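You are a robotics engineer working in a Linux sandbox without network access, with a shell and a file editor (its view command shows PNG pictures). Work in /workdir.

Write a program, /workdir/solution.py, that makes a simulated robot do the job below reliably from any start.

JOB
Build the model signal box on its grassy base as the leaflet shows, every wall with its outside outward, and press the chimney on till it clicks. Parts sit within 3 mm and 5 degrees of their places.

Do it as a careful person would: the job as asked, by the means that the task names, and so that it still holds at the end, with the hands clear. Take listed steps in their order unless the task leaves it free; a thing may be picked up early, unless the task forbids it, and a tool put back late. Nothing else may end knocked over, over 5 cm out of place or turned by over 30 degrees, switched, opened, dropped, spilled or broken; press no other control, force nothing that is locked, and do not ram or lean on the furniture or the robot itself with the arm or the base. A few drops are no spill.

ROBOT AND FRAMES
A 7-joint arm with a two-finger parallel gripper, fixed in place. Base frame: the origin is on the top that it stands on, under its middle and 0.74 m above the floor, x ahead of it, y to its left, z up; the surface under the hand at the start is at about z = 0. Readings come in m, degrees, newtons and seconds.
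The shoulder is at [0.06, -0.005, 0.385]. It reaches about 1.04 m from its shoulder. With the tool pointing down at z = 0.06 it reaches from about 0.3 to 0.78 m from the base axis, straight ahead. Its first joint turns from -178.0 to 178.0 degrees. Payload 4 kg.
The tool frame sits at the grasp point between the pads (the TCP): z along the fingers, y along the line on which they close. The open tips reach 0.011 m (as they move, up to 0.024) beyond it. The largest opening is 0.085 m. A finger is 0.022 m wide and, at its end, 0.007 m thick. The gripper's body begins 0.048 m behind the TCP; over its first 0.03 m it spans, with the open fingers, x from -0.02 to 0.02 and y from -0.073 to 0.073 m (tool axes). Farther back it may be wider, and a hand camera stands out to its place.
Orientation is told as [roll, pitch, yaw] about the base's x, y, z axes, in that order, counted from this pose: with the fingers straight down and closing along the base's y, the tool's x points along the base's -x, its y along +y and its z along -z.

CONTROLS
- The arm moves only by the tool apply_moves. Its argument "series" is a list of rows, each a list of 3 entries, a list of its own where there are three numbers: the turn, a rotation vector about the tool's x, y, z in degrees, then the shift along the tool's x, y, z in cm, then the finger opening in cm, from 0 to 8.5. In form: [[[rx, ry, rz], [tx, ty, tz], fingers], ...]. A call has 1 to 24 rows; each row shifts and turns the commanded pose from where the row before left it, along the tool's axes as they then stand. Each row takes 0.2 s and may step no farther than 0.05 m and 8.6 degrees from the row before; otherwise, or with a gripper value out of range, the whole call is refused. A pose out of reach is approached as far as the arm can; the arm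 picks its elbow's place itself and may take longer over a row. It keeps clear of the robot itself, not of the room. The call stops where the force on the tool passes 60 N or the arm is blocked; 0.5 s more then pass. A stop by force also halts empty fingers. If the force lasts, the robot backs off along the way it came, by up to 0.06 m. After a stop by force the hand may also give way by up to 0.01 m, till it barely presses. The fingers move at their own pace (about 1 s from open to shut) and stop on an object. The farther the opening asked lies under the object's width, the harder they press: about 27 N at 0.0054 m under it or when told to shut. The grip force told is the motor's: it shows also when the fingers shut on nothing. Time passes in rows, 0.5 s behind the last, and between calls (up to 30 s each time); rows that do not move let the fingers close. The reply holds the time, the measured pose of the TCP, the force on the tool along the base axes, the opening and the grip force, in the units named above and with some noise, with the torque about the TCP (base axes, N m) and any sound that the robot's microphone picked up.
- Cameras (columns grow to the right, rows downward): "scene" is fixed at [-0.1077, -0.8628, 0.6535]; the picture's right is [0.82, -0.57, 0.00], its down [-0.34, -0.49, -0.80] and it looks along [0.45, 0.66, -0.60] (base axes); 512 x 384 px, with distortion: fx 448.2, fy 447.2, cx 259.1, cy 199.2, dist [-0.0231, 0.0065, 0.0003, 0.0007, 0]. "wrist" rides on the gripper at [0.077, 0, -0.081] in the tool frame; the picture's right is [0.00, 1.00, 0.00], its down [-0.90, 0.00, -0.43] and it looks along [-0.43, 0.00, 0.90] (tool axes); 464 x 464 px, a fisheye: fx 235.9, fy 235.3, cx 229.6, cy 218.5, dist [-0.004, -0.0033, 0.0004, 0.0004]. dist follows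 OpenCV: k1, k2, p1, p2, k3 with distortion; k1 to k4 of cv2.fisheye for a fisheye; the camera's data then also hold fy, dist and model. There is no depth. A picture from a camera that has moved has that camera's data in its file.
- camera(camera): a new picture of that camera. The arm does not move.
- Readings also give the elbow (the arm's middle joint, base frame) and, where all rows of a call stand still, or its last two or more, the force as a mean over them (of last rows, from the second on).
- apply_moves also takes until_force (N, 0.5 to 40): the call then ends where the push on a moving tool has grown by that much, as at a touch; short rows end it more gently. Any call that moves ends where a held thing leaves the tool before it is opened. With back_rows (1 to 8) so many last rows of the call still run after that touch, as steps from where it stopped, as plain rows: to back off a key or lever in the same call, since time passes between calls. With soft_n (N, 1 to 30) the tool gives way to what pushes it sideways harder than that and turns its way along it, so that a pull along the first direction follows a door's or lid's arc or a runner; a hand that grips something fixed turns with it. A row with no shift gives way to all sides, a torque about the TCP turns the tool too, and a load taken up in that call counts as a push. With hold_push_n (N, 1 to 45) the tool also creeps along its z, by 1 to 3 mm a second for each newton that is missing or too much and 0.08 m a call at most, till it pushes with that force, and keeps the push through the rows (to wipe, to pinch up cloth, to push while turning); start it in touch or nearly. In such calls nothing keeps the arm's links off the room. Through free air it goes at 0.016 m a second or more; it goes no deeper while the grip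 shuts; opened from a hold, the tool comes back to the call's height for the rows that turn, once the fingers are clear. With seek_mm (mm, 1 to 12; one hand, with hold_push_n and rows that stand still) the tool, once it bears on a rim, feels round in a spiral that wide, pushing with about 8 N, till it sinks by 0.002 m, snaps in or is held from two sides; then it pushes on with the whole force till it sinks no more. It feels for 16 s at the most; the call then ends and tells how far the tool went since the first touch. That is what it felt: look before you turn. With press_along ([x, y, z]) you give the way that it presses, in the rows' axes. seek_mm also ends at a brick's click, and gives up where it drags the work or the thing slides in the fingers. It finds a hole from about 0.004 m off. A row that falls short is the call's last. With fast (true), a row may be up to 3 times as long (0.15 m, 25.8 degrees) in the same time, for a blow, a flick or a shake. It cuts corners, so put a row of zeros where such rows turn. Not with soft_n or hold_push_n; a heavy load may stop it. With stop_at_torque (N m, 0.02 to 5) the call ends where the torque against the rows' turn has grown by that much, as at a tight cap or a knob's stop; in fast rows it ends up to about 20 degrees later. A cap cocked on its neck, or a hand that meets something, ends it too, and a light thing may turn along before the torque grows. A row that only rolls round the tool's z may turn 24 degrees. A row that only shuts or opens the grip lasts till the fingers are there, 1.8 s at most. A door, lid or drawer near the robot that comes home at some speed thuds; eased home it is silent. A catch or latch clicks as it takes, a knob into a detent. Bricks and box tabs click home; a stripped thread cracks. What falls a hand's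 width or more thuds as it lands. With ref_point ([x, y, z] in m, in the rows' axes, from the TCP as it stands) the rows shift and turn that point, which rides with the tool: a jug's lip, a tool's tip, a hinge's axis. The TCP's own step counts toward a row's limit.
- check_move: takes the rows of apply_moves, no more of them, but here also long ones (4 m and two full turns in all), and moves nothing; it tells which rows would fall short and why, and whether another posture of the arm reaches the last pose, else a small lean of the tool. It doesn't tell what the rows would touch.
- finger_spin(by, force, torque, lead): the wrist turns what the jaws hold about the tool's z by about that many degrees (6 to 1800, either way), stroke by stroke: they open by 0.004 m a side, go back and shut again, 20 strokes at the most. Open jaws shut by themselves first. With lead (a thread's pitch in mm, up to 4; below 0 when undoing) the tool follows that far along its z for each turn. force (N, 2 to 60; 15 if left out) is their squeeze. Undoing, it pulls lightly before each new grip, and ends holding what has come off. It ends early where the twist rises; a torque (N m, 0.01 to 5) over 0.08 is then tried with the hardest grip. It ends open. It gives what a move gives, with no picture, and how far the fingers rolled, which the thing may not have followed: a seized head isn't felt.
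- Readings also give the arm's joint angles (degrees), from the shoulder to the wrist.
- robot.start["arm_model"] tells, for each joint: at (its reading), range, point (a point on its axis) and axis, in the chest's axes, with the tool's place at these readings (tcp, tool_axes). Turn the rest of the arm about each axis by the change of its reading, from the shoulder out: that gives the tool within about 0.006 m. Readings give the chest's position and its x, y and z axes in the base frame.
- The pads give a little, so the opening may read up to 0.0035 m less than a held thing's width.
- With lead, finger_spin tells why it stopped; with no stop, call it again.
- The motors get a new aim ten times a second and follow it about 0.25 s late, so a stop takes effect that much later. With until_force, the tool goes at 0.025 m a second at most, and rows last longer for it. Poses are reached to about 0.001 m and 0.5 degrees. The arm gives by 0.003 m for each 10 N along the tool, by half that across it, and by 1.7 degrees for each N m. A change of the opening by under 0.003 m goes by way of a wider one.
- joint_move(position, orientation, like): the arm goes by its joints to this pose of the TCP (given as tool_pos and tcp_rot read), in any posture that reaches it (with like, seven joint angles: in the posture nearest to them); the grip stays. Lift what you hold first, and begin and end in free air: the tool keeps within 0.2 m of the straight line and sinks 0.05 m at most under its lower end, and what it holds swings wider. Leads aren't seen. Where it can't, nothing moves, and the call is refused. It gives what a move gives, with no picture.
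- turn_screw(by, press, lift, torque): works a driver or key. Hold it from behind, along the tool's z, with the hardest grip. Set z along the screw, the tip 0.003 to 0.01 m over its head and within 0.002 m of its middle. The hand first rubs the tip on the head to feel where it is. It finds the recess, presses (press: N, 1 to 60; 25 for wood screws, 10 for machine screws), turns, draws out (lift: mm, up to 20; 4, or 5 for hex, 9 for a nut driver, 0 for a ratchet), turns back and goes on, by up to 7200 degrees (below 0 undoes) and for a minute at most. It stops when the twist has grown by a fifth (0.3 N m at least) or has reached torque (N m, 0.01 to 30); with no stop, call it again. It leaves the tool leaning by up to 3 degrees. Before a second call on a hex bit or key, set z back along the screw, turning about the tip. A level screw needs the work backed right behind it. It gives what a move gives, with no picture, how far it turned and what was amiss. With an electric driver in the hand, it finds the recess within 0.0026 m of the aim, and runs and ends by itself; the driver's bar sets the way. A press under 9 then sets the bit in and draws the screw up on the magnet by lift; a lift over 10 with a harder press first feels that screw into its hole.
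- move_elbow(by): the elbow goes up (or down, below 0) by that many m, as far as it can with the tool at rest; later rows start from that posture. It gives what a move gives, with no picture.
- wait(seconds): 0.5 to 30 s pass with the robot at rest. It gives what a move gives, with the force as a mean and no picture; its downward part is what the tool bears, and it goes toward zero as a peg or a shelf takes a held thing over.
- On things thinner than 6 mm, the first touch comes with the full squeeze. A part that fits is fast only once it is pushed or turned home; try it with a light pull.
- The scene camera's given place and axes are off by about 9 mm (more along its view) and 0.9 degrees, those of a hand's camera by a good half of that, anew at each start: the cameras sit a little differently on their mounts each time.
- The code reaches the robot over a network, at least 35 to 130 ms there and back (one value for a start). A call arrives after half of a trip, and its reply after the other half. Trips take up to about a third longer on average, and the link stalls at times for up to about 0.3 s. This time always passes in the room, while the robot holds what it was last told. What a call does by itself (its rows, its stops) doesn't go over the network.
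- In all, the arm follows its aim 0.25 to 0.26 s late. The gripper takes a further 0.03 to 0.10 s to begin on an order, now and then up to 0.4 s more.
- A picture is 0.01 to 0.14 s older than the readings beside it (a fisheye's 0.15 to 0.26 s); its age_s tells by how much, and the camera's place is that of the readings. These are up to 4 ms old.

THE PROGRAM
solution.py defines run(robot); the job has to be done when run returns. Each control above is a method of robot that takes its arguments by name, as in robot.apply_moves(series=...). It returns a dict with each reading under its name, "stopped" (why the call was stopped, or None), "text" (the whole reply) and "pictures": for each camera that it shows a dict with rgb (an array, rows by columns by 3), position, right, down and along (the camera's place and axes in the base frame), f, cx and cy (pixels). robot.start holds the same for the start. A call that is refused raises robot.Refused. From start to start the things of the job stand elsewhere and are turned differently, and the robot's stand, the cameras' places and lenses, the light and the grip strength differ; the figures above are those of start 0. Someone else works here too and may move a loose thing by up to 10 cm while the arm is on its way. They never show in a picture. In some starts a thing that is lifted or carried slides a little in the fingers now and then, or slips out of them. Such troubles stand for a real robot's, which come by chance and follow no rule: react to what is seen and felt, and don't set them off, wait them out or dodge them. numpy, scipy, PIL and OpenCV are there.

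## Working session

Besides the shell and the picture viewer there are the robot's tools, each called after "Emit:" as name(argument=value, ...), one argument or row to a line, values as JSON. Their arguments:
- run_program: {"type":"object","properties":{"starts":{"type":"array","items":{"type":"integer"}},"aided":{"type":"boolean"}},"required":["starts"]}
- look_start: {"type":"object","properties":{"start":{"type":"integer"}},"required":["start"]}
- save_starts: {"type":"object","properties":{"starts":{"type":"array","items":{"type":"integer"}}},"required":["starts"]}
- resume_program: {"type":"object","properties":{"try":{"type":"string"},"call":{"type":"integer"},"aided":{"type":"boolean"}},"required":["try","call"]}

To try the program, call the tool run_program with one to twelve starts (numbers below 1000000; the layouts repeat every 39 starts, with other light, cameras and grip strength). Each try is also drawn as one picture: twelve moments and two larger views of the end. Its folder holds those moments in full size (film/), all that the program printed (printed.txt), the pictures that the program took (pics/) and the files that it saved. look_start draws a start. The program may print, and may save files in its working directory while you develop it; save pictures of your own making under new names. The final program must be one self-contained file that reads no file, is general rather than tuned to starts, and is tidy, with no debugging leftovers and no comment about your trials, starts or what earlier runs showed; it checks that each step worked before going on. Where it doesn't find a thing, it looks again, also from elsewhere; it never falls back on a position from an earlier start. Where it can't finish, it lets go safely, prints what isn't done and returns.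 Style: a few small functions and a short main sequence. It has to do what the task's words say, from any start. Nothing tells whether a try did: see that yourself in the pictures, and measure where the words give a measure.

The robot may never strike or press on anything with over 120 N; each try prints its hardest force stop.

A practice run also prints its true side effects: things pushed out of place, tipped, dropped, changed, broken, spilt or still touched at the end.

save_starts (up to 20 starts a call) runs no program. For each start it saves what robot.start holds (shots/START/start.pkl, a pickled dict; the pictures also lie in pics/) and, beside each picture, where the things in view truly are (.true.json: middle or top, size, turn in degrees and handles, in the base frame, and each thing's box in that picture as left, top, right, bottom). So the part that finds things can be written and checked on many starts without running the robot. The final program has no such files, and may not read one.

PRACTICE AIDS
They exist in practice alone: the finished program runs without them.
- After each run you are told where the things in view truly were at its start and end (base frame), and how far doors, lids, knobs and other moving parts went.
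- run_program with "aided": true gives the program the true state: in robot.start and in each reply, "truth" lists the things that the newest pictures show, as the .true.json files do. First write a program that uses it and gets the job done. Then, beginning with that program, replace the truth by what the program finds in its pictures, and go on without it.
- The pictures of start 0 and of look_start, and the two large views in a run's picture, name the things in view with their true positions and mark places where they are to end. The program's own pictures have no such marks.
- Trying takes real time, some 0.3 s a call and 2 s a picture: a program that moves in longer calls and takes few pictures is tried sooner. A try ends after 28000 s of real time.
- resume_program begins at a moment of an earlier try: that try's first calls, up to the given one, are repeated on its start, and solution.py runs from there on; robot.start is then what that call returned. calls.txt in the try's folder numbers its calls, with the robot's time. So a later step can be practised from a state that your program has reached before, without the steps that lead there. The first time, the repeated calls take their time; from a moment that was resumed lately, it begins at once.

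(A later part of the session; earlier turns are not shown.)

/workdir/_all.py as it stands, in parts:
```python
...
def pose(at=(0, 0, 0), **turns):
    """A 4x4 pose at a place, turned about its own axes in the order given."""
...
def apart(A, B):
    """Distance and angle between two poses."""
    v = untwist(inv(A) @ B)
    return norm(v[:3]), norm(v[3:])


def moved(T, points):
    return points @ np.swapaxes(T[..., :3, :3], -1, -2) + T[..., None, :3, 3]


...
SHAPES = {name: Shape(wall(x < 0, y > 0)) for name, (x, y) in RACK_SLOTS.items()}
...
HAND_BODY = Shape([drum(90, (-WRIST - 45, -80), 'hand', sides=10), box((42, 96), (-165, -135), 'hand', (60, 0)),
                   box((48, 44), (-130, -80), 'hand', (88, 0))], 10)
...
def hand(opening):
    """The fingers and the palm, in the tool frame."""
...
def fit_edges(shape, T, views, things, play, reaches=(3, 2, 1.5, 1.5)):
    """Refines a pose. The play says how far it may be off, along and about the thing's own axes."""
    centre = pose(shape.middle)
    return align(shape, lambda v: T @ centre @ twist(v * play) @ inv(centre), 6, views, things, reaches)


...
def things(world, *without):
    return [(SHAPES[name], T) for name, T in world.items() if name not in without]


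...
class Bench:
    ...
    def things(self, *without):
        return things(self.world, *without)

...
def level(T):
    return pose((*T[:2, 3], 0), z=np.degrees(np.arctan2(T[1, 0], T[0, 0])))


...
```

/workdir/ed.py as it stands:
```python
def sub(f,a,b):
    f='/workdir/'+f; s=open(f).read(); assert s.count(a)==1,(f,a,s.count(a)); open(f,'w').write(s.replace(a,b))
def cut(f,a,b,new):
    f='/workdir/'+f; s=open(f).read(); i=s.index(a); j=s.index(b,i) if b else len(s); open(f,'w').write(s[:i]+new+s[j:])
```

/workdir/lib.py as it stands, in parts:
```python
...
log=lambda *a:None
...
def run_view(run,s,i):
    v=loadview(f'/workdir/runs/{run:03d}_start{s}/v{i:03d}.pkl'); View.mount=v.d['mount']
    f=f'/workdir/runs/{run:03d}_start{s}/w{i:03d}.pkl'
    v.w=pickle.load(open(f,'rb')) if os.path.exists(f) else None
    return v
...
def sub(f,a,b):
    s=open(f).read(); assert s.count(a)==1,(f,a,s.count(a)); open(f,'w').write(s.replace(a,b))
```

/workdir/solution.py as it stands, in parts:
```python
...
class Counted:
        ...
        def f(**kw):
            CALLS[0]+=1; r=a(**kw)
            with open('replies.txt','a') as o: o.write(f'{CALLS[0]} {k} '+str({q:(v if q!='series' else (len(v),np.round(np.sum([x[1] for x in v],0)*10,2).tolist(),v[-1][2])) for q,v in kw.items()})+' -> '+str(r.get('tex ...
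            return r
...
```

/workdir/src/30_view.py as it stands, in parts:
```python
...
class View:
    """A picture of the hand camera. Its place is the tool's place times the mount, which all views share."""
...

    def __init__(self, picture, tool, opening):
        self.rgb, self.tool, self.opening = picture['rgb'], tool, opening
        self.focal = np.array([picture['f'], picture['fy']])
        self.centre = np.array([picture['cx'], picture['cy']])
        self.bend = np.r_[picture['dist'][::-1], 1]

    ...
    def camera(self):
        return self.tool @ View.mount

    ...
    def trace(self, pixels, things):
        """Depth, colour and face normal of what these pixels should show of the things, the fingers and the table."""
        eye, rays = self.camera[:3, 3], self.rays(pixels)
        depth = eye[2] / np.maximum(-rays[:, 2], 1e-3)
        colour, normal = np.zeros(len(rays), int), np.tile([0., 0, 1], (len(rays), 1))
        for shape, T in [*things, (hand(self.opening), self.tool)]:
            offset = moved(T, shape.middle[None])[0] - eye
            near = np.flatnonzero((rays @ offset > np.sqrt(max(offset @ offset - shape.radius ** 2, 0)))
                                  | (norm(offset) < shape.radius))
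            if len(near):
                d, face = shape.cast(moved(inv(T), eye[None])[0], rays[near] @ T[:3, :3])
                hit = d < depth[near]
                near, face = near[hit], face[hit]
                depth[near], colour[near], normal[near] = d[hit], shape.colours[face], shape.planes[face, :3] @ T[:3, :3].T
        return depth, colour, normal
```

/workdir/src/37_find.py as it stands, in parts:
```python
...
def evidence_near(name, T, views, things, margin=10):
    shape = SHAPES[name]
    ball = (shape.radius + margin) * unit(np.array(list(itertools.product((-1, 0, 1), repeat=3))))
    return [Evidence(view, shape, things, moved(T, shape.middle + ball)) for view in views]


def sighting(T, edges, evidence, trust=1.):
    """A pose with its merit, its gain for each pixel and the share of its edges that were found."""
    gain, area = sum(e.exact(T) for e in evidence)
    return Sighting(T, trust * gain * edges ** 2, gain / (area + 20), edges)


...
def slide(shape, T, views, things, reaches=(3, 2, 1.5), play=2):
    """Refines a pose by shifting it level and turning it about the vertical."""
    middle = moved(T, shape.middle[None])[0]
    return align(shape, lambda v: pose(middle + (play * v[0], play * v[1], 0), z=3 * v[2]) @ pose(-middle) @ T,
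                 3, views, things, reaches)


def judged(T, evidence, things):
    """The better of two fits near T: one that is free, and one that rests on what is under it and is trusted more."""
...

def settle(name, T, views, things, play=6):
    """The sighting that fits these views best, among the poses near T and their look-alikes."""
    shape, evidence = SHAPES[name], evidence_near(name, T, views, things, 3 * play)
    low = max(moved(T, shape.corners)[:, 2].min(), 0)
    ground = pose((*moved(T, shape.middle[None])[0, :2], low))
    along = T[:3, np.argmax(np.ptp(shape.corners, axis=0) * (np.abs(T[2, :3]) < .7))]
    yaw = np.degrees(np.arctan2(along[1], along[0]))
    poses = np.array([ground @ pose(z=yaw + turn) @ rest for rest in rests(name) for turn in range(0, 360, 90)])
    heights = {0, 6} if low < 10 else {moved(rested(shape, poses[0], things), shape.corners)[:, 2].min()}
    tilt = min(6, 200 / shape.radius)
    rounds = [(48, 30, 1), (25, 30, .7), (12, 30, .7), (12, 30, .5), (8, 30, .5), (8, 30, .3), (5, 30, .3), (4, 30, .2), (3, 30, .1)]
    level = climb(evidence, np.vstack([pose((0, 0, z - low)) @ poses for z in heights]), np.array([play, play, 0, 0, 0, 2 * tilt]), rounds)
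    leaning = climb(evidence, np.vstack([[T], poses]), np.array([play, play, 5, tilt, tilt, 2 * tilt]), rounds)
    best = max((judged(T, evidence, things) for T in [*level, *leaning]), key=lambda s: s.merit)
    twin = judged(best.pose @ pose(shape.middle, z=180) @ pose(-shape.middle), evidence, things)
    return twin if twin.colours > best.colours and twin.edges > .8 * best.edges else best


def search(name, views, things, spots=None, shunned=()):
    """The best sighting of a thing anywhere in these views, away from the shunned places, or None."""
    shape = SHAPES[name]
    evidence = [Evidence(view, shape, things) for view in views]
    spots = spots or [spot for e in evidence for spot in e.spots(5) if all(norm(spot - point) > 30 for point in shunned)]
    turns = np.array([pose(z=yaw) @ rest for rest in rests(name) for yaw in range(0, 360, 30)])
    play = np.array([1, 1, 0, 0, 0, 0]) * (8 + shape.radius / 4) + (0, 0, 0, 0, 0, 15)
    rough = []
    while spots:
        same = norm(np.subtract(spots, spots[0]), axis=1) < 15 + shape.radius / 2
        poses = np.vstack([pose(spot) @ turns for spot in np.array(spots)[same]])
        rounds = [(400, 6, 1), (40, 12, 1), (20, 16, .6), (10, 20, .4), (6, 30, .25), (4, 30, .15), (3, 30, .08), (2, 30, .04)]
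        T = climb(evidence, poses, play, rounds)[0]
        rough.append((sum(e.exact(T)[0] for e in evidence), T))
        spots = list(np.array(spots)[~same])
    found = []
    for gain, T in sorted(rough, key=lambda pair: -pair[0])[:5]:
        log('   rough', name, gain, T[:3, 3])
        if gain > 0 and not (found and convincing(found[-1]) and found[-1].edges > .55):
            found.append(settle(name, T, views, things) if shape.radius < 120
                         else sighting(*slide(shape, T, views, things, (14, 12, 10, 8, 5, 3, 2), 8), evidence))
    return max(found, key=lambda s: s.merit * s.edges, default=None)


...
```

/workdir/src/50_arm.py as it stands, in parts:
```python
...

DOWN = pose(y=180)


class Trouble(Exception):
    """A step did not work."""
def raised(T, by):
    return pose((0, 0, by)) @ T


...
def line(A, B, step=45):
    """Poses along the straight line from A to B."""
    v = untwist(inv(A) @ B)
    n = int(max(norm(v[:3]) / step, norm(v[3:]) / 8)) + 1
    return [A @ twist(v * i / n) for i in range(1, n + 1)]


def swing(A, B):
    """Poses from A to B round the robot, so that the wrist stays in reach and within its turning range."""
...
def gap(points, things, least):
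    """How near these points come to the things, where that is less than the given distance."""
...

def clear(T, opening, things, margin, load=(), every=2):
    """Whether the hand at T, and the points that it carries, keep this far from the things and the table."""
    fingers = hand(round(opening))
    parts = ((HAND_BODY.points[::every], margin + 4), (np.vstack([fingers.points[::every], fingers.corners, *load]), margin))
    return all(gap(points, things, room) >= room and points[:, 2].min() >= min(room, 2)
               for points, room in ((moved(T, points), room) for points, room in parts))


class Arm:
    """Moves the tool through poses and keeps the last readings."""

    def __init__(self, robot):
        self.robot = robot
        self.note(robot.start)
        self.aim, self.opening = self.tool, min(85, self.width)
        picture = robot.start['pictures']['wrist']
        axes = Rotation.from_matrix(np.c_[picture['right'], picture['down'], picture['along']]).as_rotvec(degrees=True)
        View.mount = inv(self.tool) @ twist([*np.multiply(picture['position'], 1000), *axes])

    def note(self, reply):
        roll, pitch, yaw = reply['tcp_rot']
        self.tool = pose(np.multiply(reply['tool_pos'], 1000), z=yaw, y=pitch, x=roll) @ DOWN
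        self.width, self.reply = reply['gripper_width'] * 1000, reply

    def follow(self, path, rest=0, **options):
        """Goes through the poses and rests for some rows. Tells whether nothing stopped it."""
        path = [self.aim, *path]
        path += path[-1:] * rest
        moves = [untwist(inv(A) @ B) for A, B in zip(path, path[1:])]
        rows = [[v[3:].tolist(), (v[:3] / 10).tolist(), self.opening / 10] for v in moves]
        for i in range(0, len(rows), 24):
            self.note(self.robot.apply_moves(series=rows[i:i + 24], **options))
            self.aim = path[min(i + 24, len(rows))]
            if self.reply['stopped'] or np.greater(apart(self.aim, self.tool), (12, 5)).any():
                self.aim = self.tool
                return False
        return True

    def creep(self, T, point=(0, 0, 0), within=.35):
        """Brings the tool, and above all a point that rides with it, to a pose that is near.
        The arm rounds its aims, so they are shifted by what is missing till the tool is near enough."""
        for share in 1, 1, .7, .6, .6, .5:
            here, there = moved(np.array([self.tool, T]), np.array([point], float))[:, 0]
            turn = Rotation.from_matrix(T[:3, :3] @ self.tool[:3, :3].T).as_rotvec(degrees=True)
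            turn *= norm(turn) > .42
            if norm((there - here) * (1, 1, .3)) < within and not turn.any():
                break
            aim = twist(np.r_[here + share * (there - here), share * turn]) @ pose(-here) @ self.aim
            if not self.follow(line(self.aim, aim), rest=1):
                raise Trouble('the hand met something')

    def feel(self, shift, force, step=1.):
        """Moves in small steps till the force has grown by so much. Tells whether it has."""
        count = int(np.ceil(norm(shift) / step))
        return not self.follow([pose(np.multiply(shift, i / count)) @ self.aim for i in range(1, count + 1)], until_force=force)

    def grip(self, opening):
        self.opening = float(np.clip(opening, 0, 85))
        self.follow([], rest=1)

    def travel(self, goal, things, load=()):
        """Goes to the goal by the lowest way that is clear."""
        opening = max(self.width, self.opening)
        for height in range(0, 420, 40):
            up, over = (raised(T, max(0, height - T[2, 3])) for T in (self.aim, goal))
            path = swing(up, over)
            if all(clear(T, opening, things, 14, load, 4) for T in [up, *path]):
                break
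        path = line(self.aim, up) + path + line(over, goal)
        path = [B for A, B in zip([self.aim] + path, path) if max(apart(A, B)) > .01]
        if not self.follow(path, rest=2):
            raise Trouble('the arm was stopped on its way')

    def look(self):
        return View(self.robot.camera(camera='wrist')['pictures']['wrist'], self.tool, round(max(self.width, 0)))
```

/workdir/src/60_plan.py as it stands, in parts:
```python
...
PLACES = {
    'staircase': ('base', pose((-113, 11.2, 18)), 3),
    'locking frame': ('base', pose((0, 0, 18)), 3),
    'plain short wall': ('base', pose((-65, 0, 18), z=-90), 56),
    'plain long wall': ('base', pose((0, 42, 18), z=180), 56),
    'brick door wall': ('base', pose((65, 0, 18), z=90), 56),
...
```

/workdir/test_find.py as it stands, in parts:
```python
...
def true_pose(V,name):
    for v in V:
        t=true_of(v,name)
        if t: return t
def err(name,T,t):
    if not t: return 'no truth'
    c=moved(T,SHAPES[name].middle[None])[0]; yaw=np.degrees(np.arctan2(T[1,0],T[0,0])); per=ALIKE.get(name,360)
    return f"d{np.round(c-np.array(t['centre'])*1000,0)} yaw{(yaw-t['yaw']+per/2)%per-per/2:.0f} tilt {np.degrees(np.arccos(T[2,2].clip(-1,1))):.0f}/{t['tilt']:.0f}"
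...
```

```bash
cd /workdir && python - <<'E'
from ed import *
cut('src/37_find.py',"def settle(","    shape, evidence = SHAPES[name], evidence_near","""def settle_big(T, evidence, things):
    \"\"\"The best sighting near T of a big thing that lies level.\"\"\"
    shape, views = evidence[0].shape, [e.view for e in evidence]
    fits = [slide(shape, T @ pose((x, 0, 0)), views, things, (14, 12, 10, 8, 5, 3, 2), 8) for x in (0, -25, 25)]
    return sighting(*max(fits, key=lambda fit: fit[1]), evidence)


def settle(name, T, views, things, play=6):
    \"\"\"The sighting that fits these views best, among the poses near T and their look-alikes.\"\"\"
""")
cut('src/37_find.py',"            found.append(settle(name","    return max(found","""            found.append(settle(name, T, views, things) if shape.radius < 120 else settle_big(T, evidence, things))
""")
E
cat > test_close.py <<'E'
from test_find import *
ims=[]
for s in map(int,sys.argv[1:]):
    r=13 if s else 12
    for m in re.finditer(r'\[\d+ v(\d+)\] first look (staircase|locking frame|floor|stove|lever frame|roof|chimney)',open(f'runs/{r:03d}_start{s}/printed.txt').read()):
        i,n=int(m[1]),m[2]; V=[run_view(r,s,i)]; W=dict(V[0].d['world']); W.pop('leaflet and room')
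        try: V.append(run_view(r,s,i+1))
        except Exception: pass
        t0=time.time(); f=settle(n,W[n],V[:1],things(W,n)); t1=time.time()
        g=judged(f.pose,evidence_near(n,f.pose,V,things(W,n)),things(W,n))
        t=true_pose(V,n)
        print(s,i,n,f'{f.colours:.1f} {f.edges:.2f}',err(n,f.pose,t),'|',f'{g.colours:.1f} {g.edges:.2f}',err(n,g.pose,t),f'{t1-t0:.1f}s',flush=True)
E
(python test_close.py 1 2 3 4 5 > o1 2>&1 &) ; python test_close.py 6 7 8 9 10 11 12 > o2 2>&1; sleep 5; cat o1 o2
```

```text
1 10 staircase 3.1 0.54 d[0. 0. 0.] yaw-1 tilt 0/0 | 2.8 0.55 d[0. 0. 0.] yaw-1 tilt 0/0 1.2s
2 10 staircase 3.0 0.72 d[-1. -0.  0.] yaw-1 tilt 0/0 | 2.7 0.64 d[-1.  0.  0.] yaw0 tilt 0/0 1.1s
3 10 staircase 3.2 0.69 d[-0.  0.  0.] yaw-1 tilt 0/0 | 3.1 0.66 d[-1. -0.  0.] yaw-0 tilt 0/0 1.2s
3 14 locking frame 2.4 0.83 d[ 0. -0.  0.] yaw-0 tilt 0/0 | 2.6 0.78 d[-0. -0.  0.] yaw-0 tilt 0/0 0.8s
4 10 staircase 3.1 0.72 d[-0. -1.  0.] yaw0 tilt 0/0 | 3.1 0.66 d[-0. -0.  0.] yaw0 tilt 0/0 1.0s
4 14 locking frame 2.7 0.78 d[-0. -0.  0.] yaw0 tilt 0/0 | 2.9 0.73 d[-0. -0.  0.] yaw-0 tilt 0/0 0.8s
4 34 floor 3.4 0.71 d[0. 0. 0.] yaw-0 tilt 3/3 | 3.4 0.73 d[0. 0. 0.] yaw-0 tilt 3/3 2.2s
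4 38 stove 3.5 0.57 d[1. 0. 0.] yaw7 tilt 0/0 | 3.6 0.69 d[ 1. -0.  0.] yaw7 tilt 0/0 0.5s
4 42 lever frame 3.5 0.61 d[ 0.  0. -0.] yaw0 tilt 0/0 | 3.5 0.64 d[ 0.  1. -0.] yaw-0 tilt 0/0 0.6s
4 62 roof 3.7 0.73 d[0. 0. 0.] yaw-0 tilt 0/0 | 3.6 0.77 d[0. 0. 0.] yaw-0 tilt 0/0 1.0s
4 66 chimney 3.0 0.65 d[-1. -0. -0.] yaw-1 tilt 0/0 | 3.0 0.75 d[-1. -0. -0.] yaw0 tilt 0/0 0.4s
5 10 staircase 3.5 0.58 d[-0. -0.  0.] yaw1 tilt 0/0 | 3.3 0.59 d[-0. -0.  0.] yaw0 tilt 0/0 1.0s
6 10 staircase 3.5 0.57 d[-0.  0.  0.] yaw-0 tilt 0/0 | 3.4 0.60 d[-0.  0.  0.] yaw1 tilt 0/0 1.1s
6 14 locking frame 2.3 0.78 d[-0.  0.  0.] yaw-1 tilt 8/8 | 2.6 0.74 d[0. 1. 0.] yaw-0 tilt 8/8 0.8s
7 10 staircase 3.0 0.61 d[ 0. -0.  0.] yaw-0 tilt 0/0 | 3.0 0.63 d[-0. -0. -0.] yaw-0 tilt 0/0 1.1s
7 14 locking frame 2.8 0.74 d[0. 0. 0.] yaw0 tilt 0/0 | 2.9 0.65 d[ 0. -0.  0.] yaw0 tilt 0/0 0.7s
9 10 staircase 2.9 0.71 d[-1. -1.  4.] yaw0 tilt 2/0 | 2.9 0.72 d[-1. -1.  0.] yaw0 tilt 0/0 1.0s
9 14 locking frame 2.7 0.70 d[-0. -1.  0.] yaw0 tilt 0/0 | 2.9 0.62 d[-1. -0.  0.] yaw0 tilt 0/0 0.7s
9 34 floor 3.2 0.67 d[ 0. -0.  1.] yaw-0 tilt 0/0 | 3.3 0.61 d[ 0. -0.  0.] yaw0 tilt 0/0 2.0s
9 38 stove 2.8 0.64 d[0. 0. 0.] yaw-7 tilt 0/0 | 2.8 0.66 d[0. 0. 0.] yaw7 tilt 0/0 0.4s
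9 42 lever frame 3.3 0.55 d[-0. -0. -0.] yaw0 tilt 0/0 | 3.4 0.54 d[-0. -0. -0.] yaw-0 tilt 0/0 0.7s
10 10 staircase 2.5 0.58 d[ 0. -1.  0.] yaw-0 tilt 0/0 | 2.8 0.64 d[ 0. -0.  0.] yaw-0 tilt 0/0 1.0s
10 14 locking frame 3.2 0.76 d[0. 0. 0.] yaw-0 tilt 0/0 | 3.2 0.79 d[0. 0. 0.] yaw-0 tilt 0/0 0.8s
11 10 staircase 3.4 0.61 d[-0. -1.  3.] yaw0 tilt 2/0 | 3.0 0.70 d[ 0. -0.  0.] yaw1 tilt 0/0 1.0s
11 14 locking frame 2.5 0.75 d[-0. -0.  0.] yaw0 tilt 0/0 | 2.7 0.63 d[-1.  0.  0.] yaw0 tilt 0/0 0.7s
12 10 staircase 1.8 0.59 d[0. 0. 0.] yaw-1 tilt 0/0 | 2.1 0.60 d[0. 0. 0.] yaw-1 tilt 0/0 0.9s
12 14 locking frame 2.9 0.83 d[-0. -0.  0.] yaw0 tilt 0/0 | 3.1 0.77 d[-0.  0.  0.] yaw0 tilt 0/0 0.7s
```

```bash
cd /workdir
grep -h -A6 "## plain short wall" runs/013_start{4,6,7,9,10,11,12}/printed.txt | grep -E "plan|held" | cut -c1-170; echo; grep -h "plan " runs/013_start4/printed.txt | cut -c1-150; grep -h " down " runs/013_start*/printed.txt | cut -c1-110 | awk '{print}' | head -70
```

```text
[68 v18] plan 0 [ 15.45   0.    65.09   0.   174.     0.  ] [5.0, 17.0, 17.0] [ 25.16 274.41  -6.11 244.69  -5.97  -0.45] [-19.94 268.35   5.93 199.85   0.02   6.  ]
[79 v20] held 0.7 4.8 [ 0.38  0.21 -0.06  0.05 -0.23  0.12]
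[65 v18] plan 0 [ 15.45   0.    65.09   0.   174.     0.  ] [5.0, 17.0, 17.0] [ 25.05 276.31  -6.1  244.86  -5.99  -0.09] [-19.14 284.74   5.89 197.47   0.19   6.  ]
[75 v20] held 0.61 4.9 [-0.25  0.13  0.04  0.06 -0.24  0.03]
[70 v18] plan 0 [ 15.45   0.    65.09   0.   174.     0.  ] [5.0, 17.0, 17.0] [ 24.84 277.31  -6.11 245.07  -5.99   0.22] [-19.6  279.97   5.93 202.85  -0.33   5.99]
[79 v20] held 0.7 4.7 [ 0.35  0.49  0.08  0.18 -0.23  0.24]
[68 v18] plan 0 [  20.55    0.     65.09 -179.75   -0.      9.42] [5.0, 17.0, 17.0] [-12.01 255.81  -6.13 101.87   6.02  -0.15] [-39.4  276.22   5.93  34.39  -0.51  -5.98
[76 v20] held 0.62 4.6 [ 1.09 -0.02  0.17 -0.03 -0.74  0.04]
[74 v18] plan 0 [ 15.45   0.    65.09   0.   174.     0.  ] [5.0, 17.0, 17.0] [ 33.73 300.28  -6.1  236.18  -5.98  -0.19] [ -8.19 257.42   5.9  202.02  -1.42   5.83]
[83 v20] held 0.54 4.8 [ 0.07  0.12  0.09  0.07 -0.21  0.07]
[66 v18] plan 0 [ 15.45   0.    65.09   0.   174.     0.  ] [5.0, 17.0, 17.0] [ 33.8  300.01  -6.1  236.09  -5.98  -0.23] [ -7.68 266.89   5.91 184.64   0.34   5.98]
[74 v20] held 0.71 5.1 [-0.27  0.2   0.09  0.08 -0.06  0.1 ]

[22 v10] plan 0 [ 19.     0.    52.44   0.   180.     0.  ] [22.0, 34.0, 34.0] [-76.12 268.74 -23.06 103.46   0.    -0.  ] [-14.15 253.82  -5.06 284.1
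[45 v14] plan 0 [ -0.     0.    32.59   0.   180.     0.  ] [18.2, 30.2, 30.2] [-89.47 502.28 -42.91  79.77  -0.    -0.  ] [-33.57 282.25 -24.89 123.4
[68 v18] plan 0 [ 15.45   0.    65.09   0.   174.     0.  ] [5.0, 17.0, 17.0] [ 25.16 274.41  -6.11 244.69  -5.97  -0.45] [-19.94 268.35   5.93 199.85
[93 v22] plan 0 [ -0.     0.    60.02   0.   180.     0.  ] [5.0, 17.0, 17.0] [ 38.26 381.27  -9.5  231.63  -0.    -0.65] [-29.42 318.17   2.55 119.43
[115 v26] plan 0 [ -0.     0.    60.02 180.     0.     0.  ] [5.0, 17.0, 17.0] [ 18.39 316.55  -9.49  71.52   0.02  -0.44] [-43.29 322.53   2.53 223.2
[137 v30] plan 0 [   2.55    0.     59.89   -0.   -174.     -0.  ] [5.0, 17.0, 17.0] [ 38.71 321.14 -11.31 231.22   6.    -0.12] [-44.65 271.48   0.72
[161 v34] plan 0 [ -6.    13.    31.08   0.   180.     0.  ] [14.0, 26.0, 26.0] [-75.96 607.69 -40.31 100.82   3.09   0.  ] [-31.17 289.49  29.62 300.
[190 v38] plan 0 [  7.     0.    28.05 180.     0.     0.  ] [16.0, 28.0, 28.0] [-41.26 580.97 -47.45 157.34   0.    -0.  ] [-37.78 326.6   32.58 157.
[214 v42] plan 0 [ -0.     0.    31.48   0.   180.     0.  ] [13.8, 25.8, 25.8] [-48.06 670.62 -44.02 152.11   0.     0.  ] [-34.28 263.31  36.27 303.
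[232 v46] plan 0 [-13.55   0.    55.43   0.   162.     0.  ] [5.0, 17.0, 17.0] [ 55.23 254.82 -29.23 214.47 -18.    -0.29] [-14.82 358.99  44.26 194.4
[253 v50] plan 0 [ -0.     0.    54.02   0.   180.     0.  ] [5.0, 17.0, 17.0] [ 49.76 309.1  -15.48 220.19   0.01   0.08] [-29.2  320.42  58.43 118.8
[274 v54] plan 0 [ -5.08   0.    53.49   0.   168.     0.  ] [5.0, 17.0, 17.0] [ 40.1  262.71 -22.78 229.9  -12.     0.33] [-52.76 276.91  51.83  52.4
[293 v58] plan 0 [  6.     0.    54.02   0.   180.     0.  ] [5.0, 17.0, 17.0] [ 57.32 273.39 -15.48 212.65   0.     0.12] [-39.74 252.9   58.96 309.7
[311 v62] plan 0 [ -0.     0.    53.47 180.     0.     0.  ] [14.5, 26.5, 26.5] [-48.39 501.52 -16.03 138.26  -0.    -0.  ] [-33.3  283.92 102.15 122.
[331 v66] plan 0 [ -0.     0.    33.05 180.     0.     0.  ] [16.0, 28.0, 28.0] [-84.07 420.72 -42.45 142.97  -0.     0.  ] [-36.95 333.21 106.79 126.
[38 v12] down [-0.45  0.27  5.47  0.44 -0.03 -0.17] [1.5, -0.5, 0.4] [0.0, -0.05, -0.08] True
[43 v12] down [-0.93  0.44  5.23  0.26 -0.13  0.01] [1.9, 0.4, 0.8] [0.06, -0.13, -0.11] True
[47 v12] down [ 1.07  0.18  4.83 -0.02 -0.13  0.03] [3.0, -0.1, 0.7] [0.09, -0.08, -0.08] True
[54 v12] down [-0.51  0.39  4.93 -0.2  -0.13  0.21] [-0.6, -0.7, 0.5] [0.04, -0.03, -0.01] True
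[59 v12] down [-0.01  0.67  4.7  -0.11  0.07  0.17] [-0.4, 0.6, 0.7] [0.08, -0.04, -0.03] True
[62 v12] down [-0.04  0.02  4.77  0.08 -0.03 -0.01] [3.1, 0.3, 0.8] [0.03, -0.09, -0.13] True
[66 v12] down [ 0.71  1.04  4.54 -0.11  0.17  0.17] [-0.7, 0.3, 0.6] [0.08, -0.04, -0.01] True
[70 v12] down [-0.55  0.13  4.35  0.17  0.47 -0.05] [1.1, -1.0, 0.5] [0.03, -0.02, -0.02] True
[75 v12] down [ 0.25 -0.01  4.14  0.17  0.17 -0.25] [2.3, -0.7, 1.9] [0.06, -0.13, -0.11] True
[82 v12] down [-0.52  0.63  4.28  0.17  0.27  0.25] [0.3, 0.5, 1.1] [0.05, 0.06, -0.05] True
[38 v12] down [-0.2   0.49  0.33  0.08  0.01 -0.2 ] [0.8, 0.2, 0.1] [0.02, -0.05, 0.02] True
[63 v16] down [ 0.54  0.33  0.01 -0.1  -0.13  0.21] [0.4, 0.4, 1.1] [0.01, 0.01, -0.02] True
[85 v20] down [0.64 0.47 0.37 0.28 0.27 0.08] [-0.4, 1.3, 1.5] [0.04, -0.08, -0.03] True
[41 v12] down [-0.93  0.38  0.2   0.25  0.1  -0.12] [0.7, -0.3, 1.1] [-0.03, -0.04, 0.0] True
[69 v16] down [ 0.02 -0.24  0.02 -0.    0.01  0.2 ] [0.3, 0.3, 0.6] [0.02, 0.03, 0.01] True
[92 v20] down [-0.43 -0.37 -0.06 -0.05  0.03  0.08] [-1.2, -0.7, 0.3] [0.02, 0.09, 0.0] True
[116 v24] down [ 0.06 -0.35  0.1  -0.06  0.18 -0.11] [0.1, 0.3, 0.5] [0.07, 0.01, 0.04] True
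[140 v28] down [ 0.07  0.41 10.35 -0.07 -0.24 -0.19] [-1.0, 0.2, 0.6] [0.0, 0.08, 0.02] True
[144 v28] down [-0.07 -0.14 10.05 -0.07  0.06 -0.19] [0.4, 0.2, 0.9] [-0.05, 0.03, 0.03] True
[152 v28] down [ 1.68 -0.71 10.25 -0.17 -0.24  0.21] [-2.2, 0.2, 1.8] [-0.03, 0.24, 0.05] True
[160 v28] down [-0.79  0.08 10.56  0.13  0.26  0.11] [2.8, -0.4, -0.5] [-0.03, -0.15, -0.02] True
[168 v28] down [-0.9   0.37 10.05  0.03  0.06  0.01] [-2.6, -3.5, 0.7] [-0.06, 0.04, 0.0] True
[173 v28] down [ 0.29 -0.28 10.35  0.03 -0.14  0.01] [-3.2, 0.0, 1.9] [0.05, 0.04, 0.02] True
[181 v28] down [ 2.19  0.01 10.35 -0.27 -0.34  0.21] [-0.6, -0.8, 1.1] [0.03, -0.01, 0.06] True
[189 v28] down [-1.18 -1.21 10.55  0.03  0.06  0.11] [0.8, -0.1, 0.4] [0.0, -0.04, -0.02] True
[197 v28] down [ 1.38 -1.17 10.05  0.13 -0.14  0.01] [-3.1, 0.6, 0.3] [0.04, 0.0, 0.07] True
[205 v28] down [ 0.24 -0.47 10.25  0.43 -0.14  0.01] [-0.3, -1.1, 0.9] [-0.01, -0.03, 0.05] True
[41 v12] down [-0.03  0.25  0.85 -0.12 -0.07 -0.39] [0.3, 0.6, -0.1] [0.02, 0.0, 0.02] True
[61 v16] down [ 0.41  0.06 -0.12  0.01  0.02  0.17] [0.6, 1.1, 0.6] [0.0, -0.01, 0.02] True
[83 v20] down [ 0.18  0.25 -0.05 -0.35 -0.03  0.04] [0.6, 0.1, 0.1] [-0.01, -0.08, 0.01] True
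[39 v12] down [-0.31  0.15  4.21 -0.11 -0.03 -0.09] [0.6, 0.6, 0.2] [0.0, 0.0, -0.02] True
[46 v12] down [ 0.49  0.05  4.21 -0.11 -0.03  0.01] [-0.1, -0.1, 0.3] [-0.03, 0.06, 0.01] True
[48 v12] down [ 0.69 -0.01  4.21 -0.11 -0.03 -0.09] [0.1, 0.5, 0.2] [-0.04, 0.07, -0.02] True
[51 v12] down [-0.92  0.19  4.31 -0.11 -0.03  0.01] [0.9, -0.4, 0.6] [-0.02, -0.01, 0.0] True
[58 v12] down [ 0.47  0.65  4.01 -0.11 -0.03  0.01] [0.9, -0.3, 0.2] [-0.01, -0.01, 0.03] True
[62 v12] down [ 0.   -0.27  4.01 -0.11 -0.03  0.01] [-0.4, 0.0, 0.1] [-0.03, 0.04, 0.0] True
[64 v12] down [ 1.37  0.62  4.11 -0.11 -0.03 -0.09] [0.7, -0.3, 0.0] [0.01, -0.01, 0.01] True
[71 v12] down [-0.67 -0.87  4.21 -0.11 -0.03 -0.09] [-0.5, -0.1, -0.6] [-0.03, 0.03, 0.03] True
[78 v12] down [ 1.14 -1.19  3.91 -0.11 -0.03 -0.09] [-0.5, -0.6, 0.8] [-0.01, -0.02, -0.03] True
[85 v12] down [-0.15  1.05  4.21 -0.11 -0.03 -0.09] [-0.5, -0.2, 0.9] [-0.03, 0.0, 0.03] True
[34 v12] down [-0.42  0.88  0.04  0.14 -0.12  0.35] [0.4, -1.0, 0.2] [0.0, -0.01, -0.01] True
[55 v16] down [ 0.09  0.28  2.63  0.1   0.06 -0.21] [-0.5, -0.2, 0.2] [0.04, 0.03, -0.01] True
[57 v16] down [ 0.4   0.36  2.73  0.1   0.06 -0.21] [-1.0, 0.9, 0.3] [-0.02, 0.06, -0.01] True
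[64 v16] down [ 0.87 -0.17  2.93  0.1   0.06 -0.21] [-0.5, 0.2, 0.8] [0.08, 0.0, 0.01] True
[68 v16] down [-0.01  0.18  2.53  0.1   0.06 -0.21] [1.0, 0.6, 0.9] [0.03, 0.01, 0.0] True
[75 v16] down [ 0.5   0.4   2.83 -0.    0.07 -0.11] [-1.1, -1.3, 0.0] [0.03, 0.05, 0.0] True
[80 v16] down [-0.04 -0.32  2.63  0.1   0.06 -0.21] [0.9, -0.4, 0.6] [0.01, 0.0, -0.01] True
[82 v16] down [ 0.71  0.54  2.63  0.1   0.06 -0.21] [-0.6, -0.6, 0.3] [0.05, 0.01, 0.01] True
[86 v16] down [ 0.01 -0.36  2.73  0.2  -0.04 -0.11] [1.9, -2.6, 0.1] [-0.03, -0.01, 0.02] True
[93 v16] down [ 0.95 -0.47  2.73  0.1   0.07 -0.11] [0.4, -0.3, -0.2] [0.0, 0.0, 0.0] True
[95 v16] down [-0.45  0.31  4.23  0.1  -0.04 -0.21] [0.1, -0.1, -0.8] [-0.04, 0.01, -0.02] True
[40 v12] down [-0.06  0.25  0.31  0.01 -0.03 -0.11] [0.0, -0.3, 0.6] [0.05, -0.02, 0.01] True
[63 v16] down [ 0.02  0.69 -0.07  0.11 -0.36 -0.14] [0.0, 0.2, 0.9] [-0.02, -0.07, -0.02] True
[88 v20] down [ 0.15  0.4  -0.1   0.28 -0.09  0.1 ] [0.3, -0.9, 0.2] [0.02, -0.04, 0.0] True
[110 v24] down [ 0.02 -0.71 -0.35 -0.15 -0.15 -0.06] [0.0, 0.1, 0.5] [-0.07, -0.02, -0.02] True
[132 v28] down [-0.14 -0.37 -0.38 -0.    0.1   0.03] [0.2, 0.1, -0.3] [0.02, -0.01, 0.0] True
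[156 v32] down [ 0.01  0.67  0.12  0.16 -0.15  0.05] [-0.3, -0.3, 1.4] [0.07, 0.01, 0.0] True
[179 v36] down [-0.23 -0.42  4.06  0.    0.11  0.07] [-0.1, -0.2, -1.2] [0.03, 0.0, -0.01] True
[185 v36] down [-0.36 -0.26  0.49 -0.1   0.01  0.17] [-0.5, 0.3, -0.2] [-0.04, 0.01, 0.09] True
[209 v40] down [ 0.28  0.02 -0.07  0.03 -0.01 -0.1 ] [-0.1, 0.3, 0.6] [-0.01, -0.01, 0.02] True
[227 v44] down [ 0.08 -0.81  0.1  -0.04 -0.01  0.13] [0.5, 1.0, 1.3] [0.03, -0.02, 0.01] True
[248 v48] down [-0.25 -0.15  0.27  0.24 -0.17  0.02] [0.3, 0.7, 0.8] [-0.01, 0.03, 0.0] True
[269 v52] down [-0.14  0.96  0.12 -0.3   0.05  0.19] [-0.5, 0.5, 0.5] [-0.03, 0.02, 0.01] True
[288 v56] down [ 0.09 -0.72 -0.    0.1  -0.   -0.38] [0.3, 0.6, 0.2] [-0.01, -0.04, -0.03] True
[306 v60] down [-0.67 -0.27 -0.44  0.01  0.1  -0.1 ] [0.9, -0.4, 0.8] [0.06, 0.01, 0.02] True
[326 v64] down [ 0.49 -0.83  0.45  0.04  0.07 -0.07] [-0.5, 0.4, -0.4] [0.07, 0.01, 0.01] True
[351 v68] down [-1.04  0.02 -0.03 -0.09 -0.15  0.17] [-0.1, 0.4, 1.0] [0.07, -0.01, -0.01] True
[33 v12] down [-0.69  0.72  0.02  0.   -0.06 -0.31] [0.5, -0.3, 0.5] [-0.05, 0.02, 0.02] True
[55 v16] down [-0.04  0.16  2.55 -0.09  0.2  -0.18] [-0.6, -1.2, 0.2] [0.03, 0.0, 0.0] True
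[57 v16] down [ 0.17  0.09  2.85 -0.09  0.2  -0.18] [0.8, -0.6, -0.6] [0.0, -0.02, -0.01] True
```

```bash
cd /workdir && grep -ho "heard[^|]*" runs/01[23]_start*/replies.txt | sort | uniq -c; grep -ho "stopped[^|]*" runs/01[23]_start*/replies.txt | sed 's/[0-9.]\+/N/g' | sort | uniq -c | sort -rn | head; grep -n -B3 "left the tool" runs/013_start12/replies.txt | cut -c1-420; grep -n "snap" runs/013_start4/replies.txt | cut -c1-700
```

```text
      2 heard: snap 
    125 stopped in row N: the force on the tool changed by as much as was asked; the commanded pose now lies on the row's line, as far along as the tool got
      1 stopped in row N: the held thing left the tool; the commanded pose is now the measured one
93-93 apply_moves {'series': (7, [-0.09, -0.25, 25.85], 1.7), 'until_force': 5} -> time: 186.0 | tool_pos: [0.3634, 0.2858, 0.0656] | tcp_rot: [0.4, -0.2, -90.0] | ft_force: [0.2, 0.0, -0.3] | torque: [0.0, 0.01, -0.03] | gripper_width: 0.017 | gripper_force: 0.0 | joint angles: [35.0, 48.2, -12.2, 112.4, 26.1, 21.9, 22.5] | elbow: [0.3183, 0.177, 0.6677] | joints allow a turn about the tool's z of: [280.0, -190.0] |
94-94 apply_moves {'series': (1, [0.0, 0.0, -0.0], 0.0)} -> time: 187.2 | tool_pos: [0.3634, 0.2858, 0.0658] | tcp_rot: [0.4, -0.2, -90.0] | ft_force: [-0.1, 0.5, -0.3] | mean force: [-0.05, -0.14, 0.06] | torque: [0.0, 0.02, 0.0] | gripper_width: 0.0049 | gripper_force: 27.6 | joint angles: [35.0, 48.2, -12.2, 112.5, 26.1, 21.9, 22.5] | elbow: [0.3176, 0.1745, 0.6677] | joints allow a turn about the tool's z of: [28
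95-95 apply_moves {'series': (5, [-0.0, 0.14, -40.0], 0.0)} -> time: 188.8 | tool_pos: [0.3631, 0.2862, 0.1054] | tcp_rot: [0.5, -0.2, -89.9] | ft_force: [0.7, 0.0, -0.3] | torque: [0.04, 0.02, 0.03] | gripper_width: 0.0001 | gripper_force: 25.0 | joint angles: [32.9, 43.2, -15.4, 112.2, 24.3, 27.5, 24.1] | elbow: [0.3046, 0.1535, 0.6934] | joints allow a turn about the tool's z of: [280.0, -190.0] | chest position: 
96:96 apply_moves {'series': (24, [-70.64, 331.29, -53.44], 0.0)} -> time: 189.7 | tool_pos: [0.3647, 0.2878, 0.1065] | tcp_rot: [0.6, 0.0, -90.0] | ft_force: [1.7, 1.3, 1.7] | torque: [-0.11, 0.1, 0.01] | gripper_width: 0.0001 | gripper_force: 24.8 | joint angles: [32.8, 43.2, -15.5, 112.0, 24.3, 27.6, 24.1] | elbow: [0.3046, 0.1535, 0.6934] | joints allow a turn about the tool's z of: [280.0, -190.0] | chest positi
351:351 apply_moves {'series': (8, [-0.02, 0.02, 8.0], 0.0), 'until_force': 4} -> time: 594.0 | tool_pos: [0.3266, -0.1989, 0.1825] | tcp_rot: [0.1, 0.2, 89.6] | ft_force: [-0.1, 0.4, 1.0] | torque: [0.07, -0.01, -0.01] | gripper_width: 0.0152 | gripper_force: 27.6 | joint angles: [-25.8, 25.2, 14.3, 125.9, -11.7, 30.0, -41.4] | elbow: [0.2194, -0.083, 0.7663] | joints allow a turn about the tool's z of: [190.0, -300.0] | chest position: [0.0001, 0.0001, 0.3848] | chest axes: [[1.0, 0.0, 0.0], [0.0, 1.0, 0.0], [0.0, 0.0, 1.0]] | heard: snap | stopped in row 4: the force on the tool changed by as much as was asked; the commanded pose now lies on the row's line, as far along as the tool got
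```

```bash
cd /workdir && cp -r src src_old4 && python - <<'E'
from ed import *
# view carries the load
sub('src/30_view.py',"""    def __init__(self, picture, tool, opening):
        self.rgb, self.tool, self.opening = picture['rgb'], tool, opening
""","""    def __init__(self, picture, tool, opening, load=()):
        self.rgb, self.tool = picture['rgb'], tool
        self.carried = [(hand(opening), tool), *((shape, tool @ T) for shape, T in load)]
""")
sub('src/30_view.py',"for shape, T in [*things, (hand(self.opening), self.tool)]:","for shape, T in [*things, *self.carried]:")
sub('src/30_view.py',"of the things, the fingers and the table.","of the things, the hand and the table.")
# find
sub('src/37_find.py',"        log('   rough', name, gain, T[:3, 3])\n","")
cut('src/37_find.py',"def settle_big(","def settle(name","""def settle_big(T, evidence, things):
    \"\"\"The best sighting near T of a big thing that lies flat on the table.\"\"\"
    shape, views = evidence[0].shape, [e.view for e in evidence]
    T = pose((*T[:2, 3], 0), z=np.degrees(np.arctan2(T[1, 0], T[0, 0])))
    fits = [slide(shape, T @ pose((x, 0, 0)), views, things, (14, 12, 10, 8, 5, 3, 2), 8) for x in (0, -25, 25)]
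    return sighting(*max(fits, key=lambda fit: fit[1]), evidence)


def settle_wall(name, T, views, things):
    \"\"\"The best sighting of a wall that stands in a slot, where it may have slid along or leant over.\"\"\"
    fits = []
    for leaning in 0, -8, 8:
        if all(edges < .6 for _, edges in fits):
            fits += [fit_edges(SHAPES[name], T @ pose((x, 0, 0), x=leaning), views, things, (3, .7, .1, 2, .1, 1))
                     for x in (0, -6, 6, -12, 12)]
    return sighting(*max(fits, key=lambda fit: fit[1]), evidence_near(name, T, views, things))


""")
# arm
cut('src/50_arm.py',"def clear(","class Arm:","""def clear(T, opening, things, margin, load=(), every=2):
    \"\"\"Whether the hand at T and its load, even if that has slid down, keep this far from the things and the table.\"\"\"
    fingers = hand(round(opening))
    parts = [(moved(T, HAND_BODY.points[::every]), margin + 4),
             (moved(T, np.vstack([fingers.points[::every], fingers.corners])), margin),
             *((moved(raised(T @ P, -by), shape.points[::5]), margin) for shape, P in load for by in (0, SLIDE))]
    return all(gap(points, things, room) >= room and points[:, 2].min() >= min(room, 2) for points, room in parts)


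""")
sub('src/50_arm.py',"DOWN = pose(y=180)\n","DOWN = pose(y=180)\nSLIDE = 13  # how far a part may slide down in the fingers\n")
sub('src/50_arm.py',"""        self.robot = robot
        self.note(robot.start)
""","""        self.robot, self.load, self.hold, self.heard = robot, [], None, ''
        self.note(robot.start)
""")
sub('src/50_arm.py',"""        self.width, self.reply = reply['gripper_width'] * 1000, reply
""","""        self.width = reply['gripper_width'] * 1000
        self.heard += str(reply.get('heard') or '')
""")
cut('src/50_arm.py',"        for i in range(0, len(rows), 24):","    def creep(","""        for i in range(0, len(rows), 24):
            reply = self.robot.apply_moves(series=rows[i:i + 24], **options)
            self.note(reply)
            aim = path[min(i + 24, len(rows))]
            stopped = reply['stopped'] or np.greater(apart(aim, self.tool), (12, 5)).any()
            self.aim = self.tool if stopped else aim
            if self.load and abs(self.width - self.hold) > 2.5:
                self.hold = self.width
                raise Trouble('it has slipped')
            if stopped:
                return False
        return True

""")
cut('src/50_arm.py',"    def grip(",None,"""    def grip(self, opening):
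        self.load, self.opening = [], float(np.clip(opening, 0, 85))
        self.follow([], rest=1)
        self.hold = self.width

    def travel(self, goal, things):
        \"\"\"Goes to the goal by the lowest way that is clear and above all loose things, and feels its way down from there.\"\"\"
        opening = max(self.width, self.opening)
        points = np.vstack([hand(round(opening)).corners, *(moved(P, shape.corners) for shape, P in self.load)])
        for height in range(85, 360, 25):
            up, over = (raised(T, max(0, height - moved(T, points)[:, 2].min())) for T in (self.aim, goal))
            path = swing(up, over)
            if all(clear(T, opening, things, 14, self.load, 4) for T in [up, *path]):
                break
        if not self.follow(line(self.aim, up) * (up[2, 3] > self.aim[2, 3]) + path, rest=2):
            raise Trouble('the arm was stopped on its way')
        if over[2, 3] > goal[2, 3] and self.feel(goal[:3, 3] - over[:3, 3], 7, 15):
            raise Trouble('the hand met something')

    def look(self):
        return View(self.robot.camera(camera='wrist')['pictures']['wrist'], self.tool, round(max(self.width, 0)), self.load)
""")
E
sed -n '/^def grasps/,/^def way_out/p' src/60_plan.py | head -3; python - <<'E'
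import sys; sys.path.insert(0,'/workdir')
from lib import *
for n in PLACES: print(n,SHAPES[n].centre)
E
```

```text
def grasps(name):
    """Tool poses in a part's frame, their widths and costs. It costs less the more of the pads lies on the faces."""
    pad = np.array([(x, 0, -z) for x in np.arange(-10, 11, 2.) for z in np.arange(1, 21, 2.)])
staircase [ 9.77 -0.   23.94]
locking frame [-0.   0.  13.1]
plain short wall [ 0. -0. 28.]
plain long wall [ 0. -0. 28.]
brick door wall [ 0. -0. 28.]
windowed wall [ 0. -0. 28.]
floor [-0.4   0.61 11.98]
stove [-0.   -0.   12.96]
lever frame [-0.    0.    7.44]
boarded door wall [ 0. -0. 25.]
long boarded wall [ 0. -0. 25.]
short glazed wall [ 0. -0. 25.]
long glazed wall [ 0. -0. 25.]
roof [ 0.14  0.11 11.75]
chimney [-0.   -0.   15.15]
```

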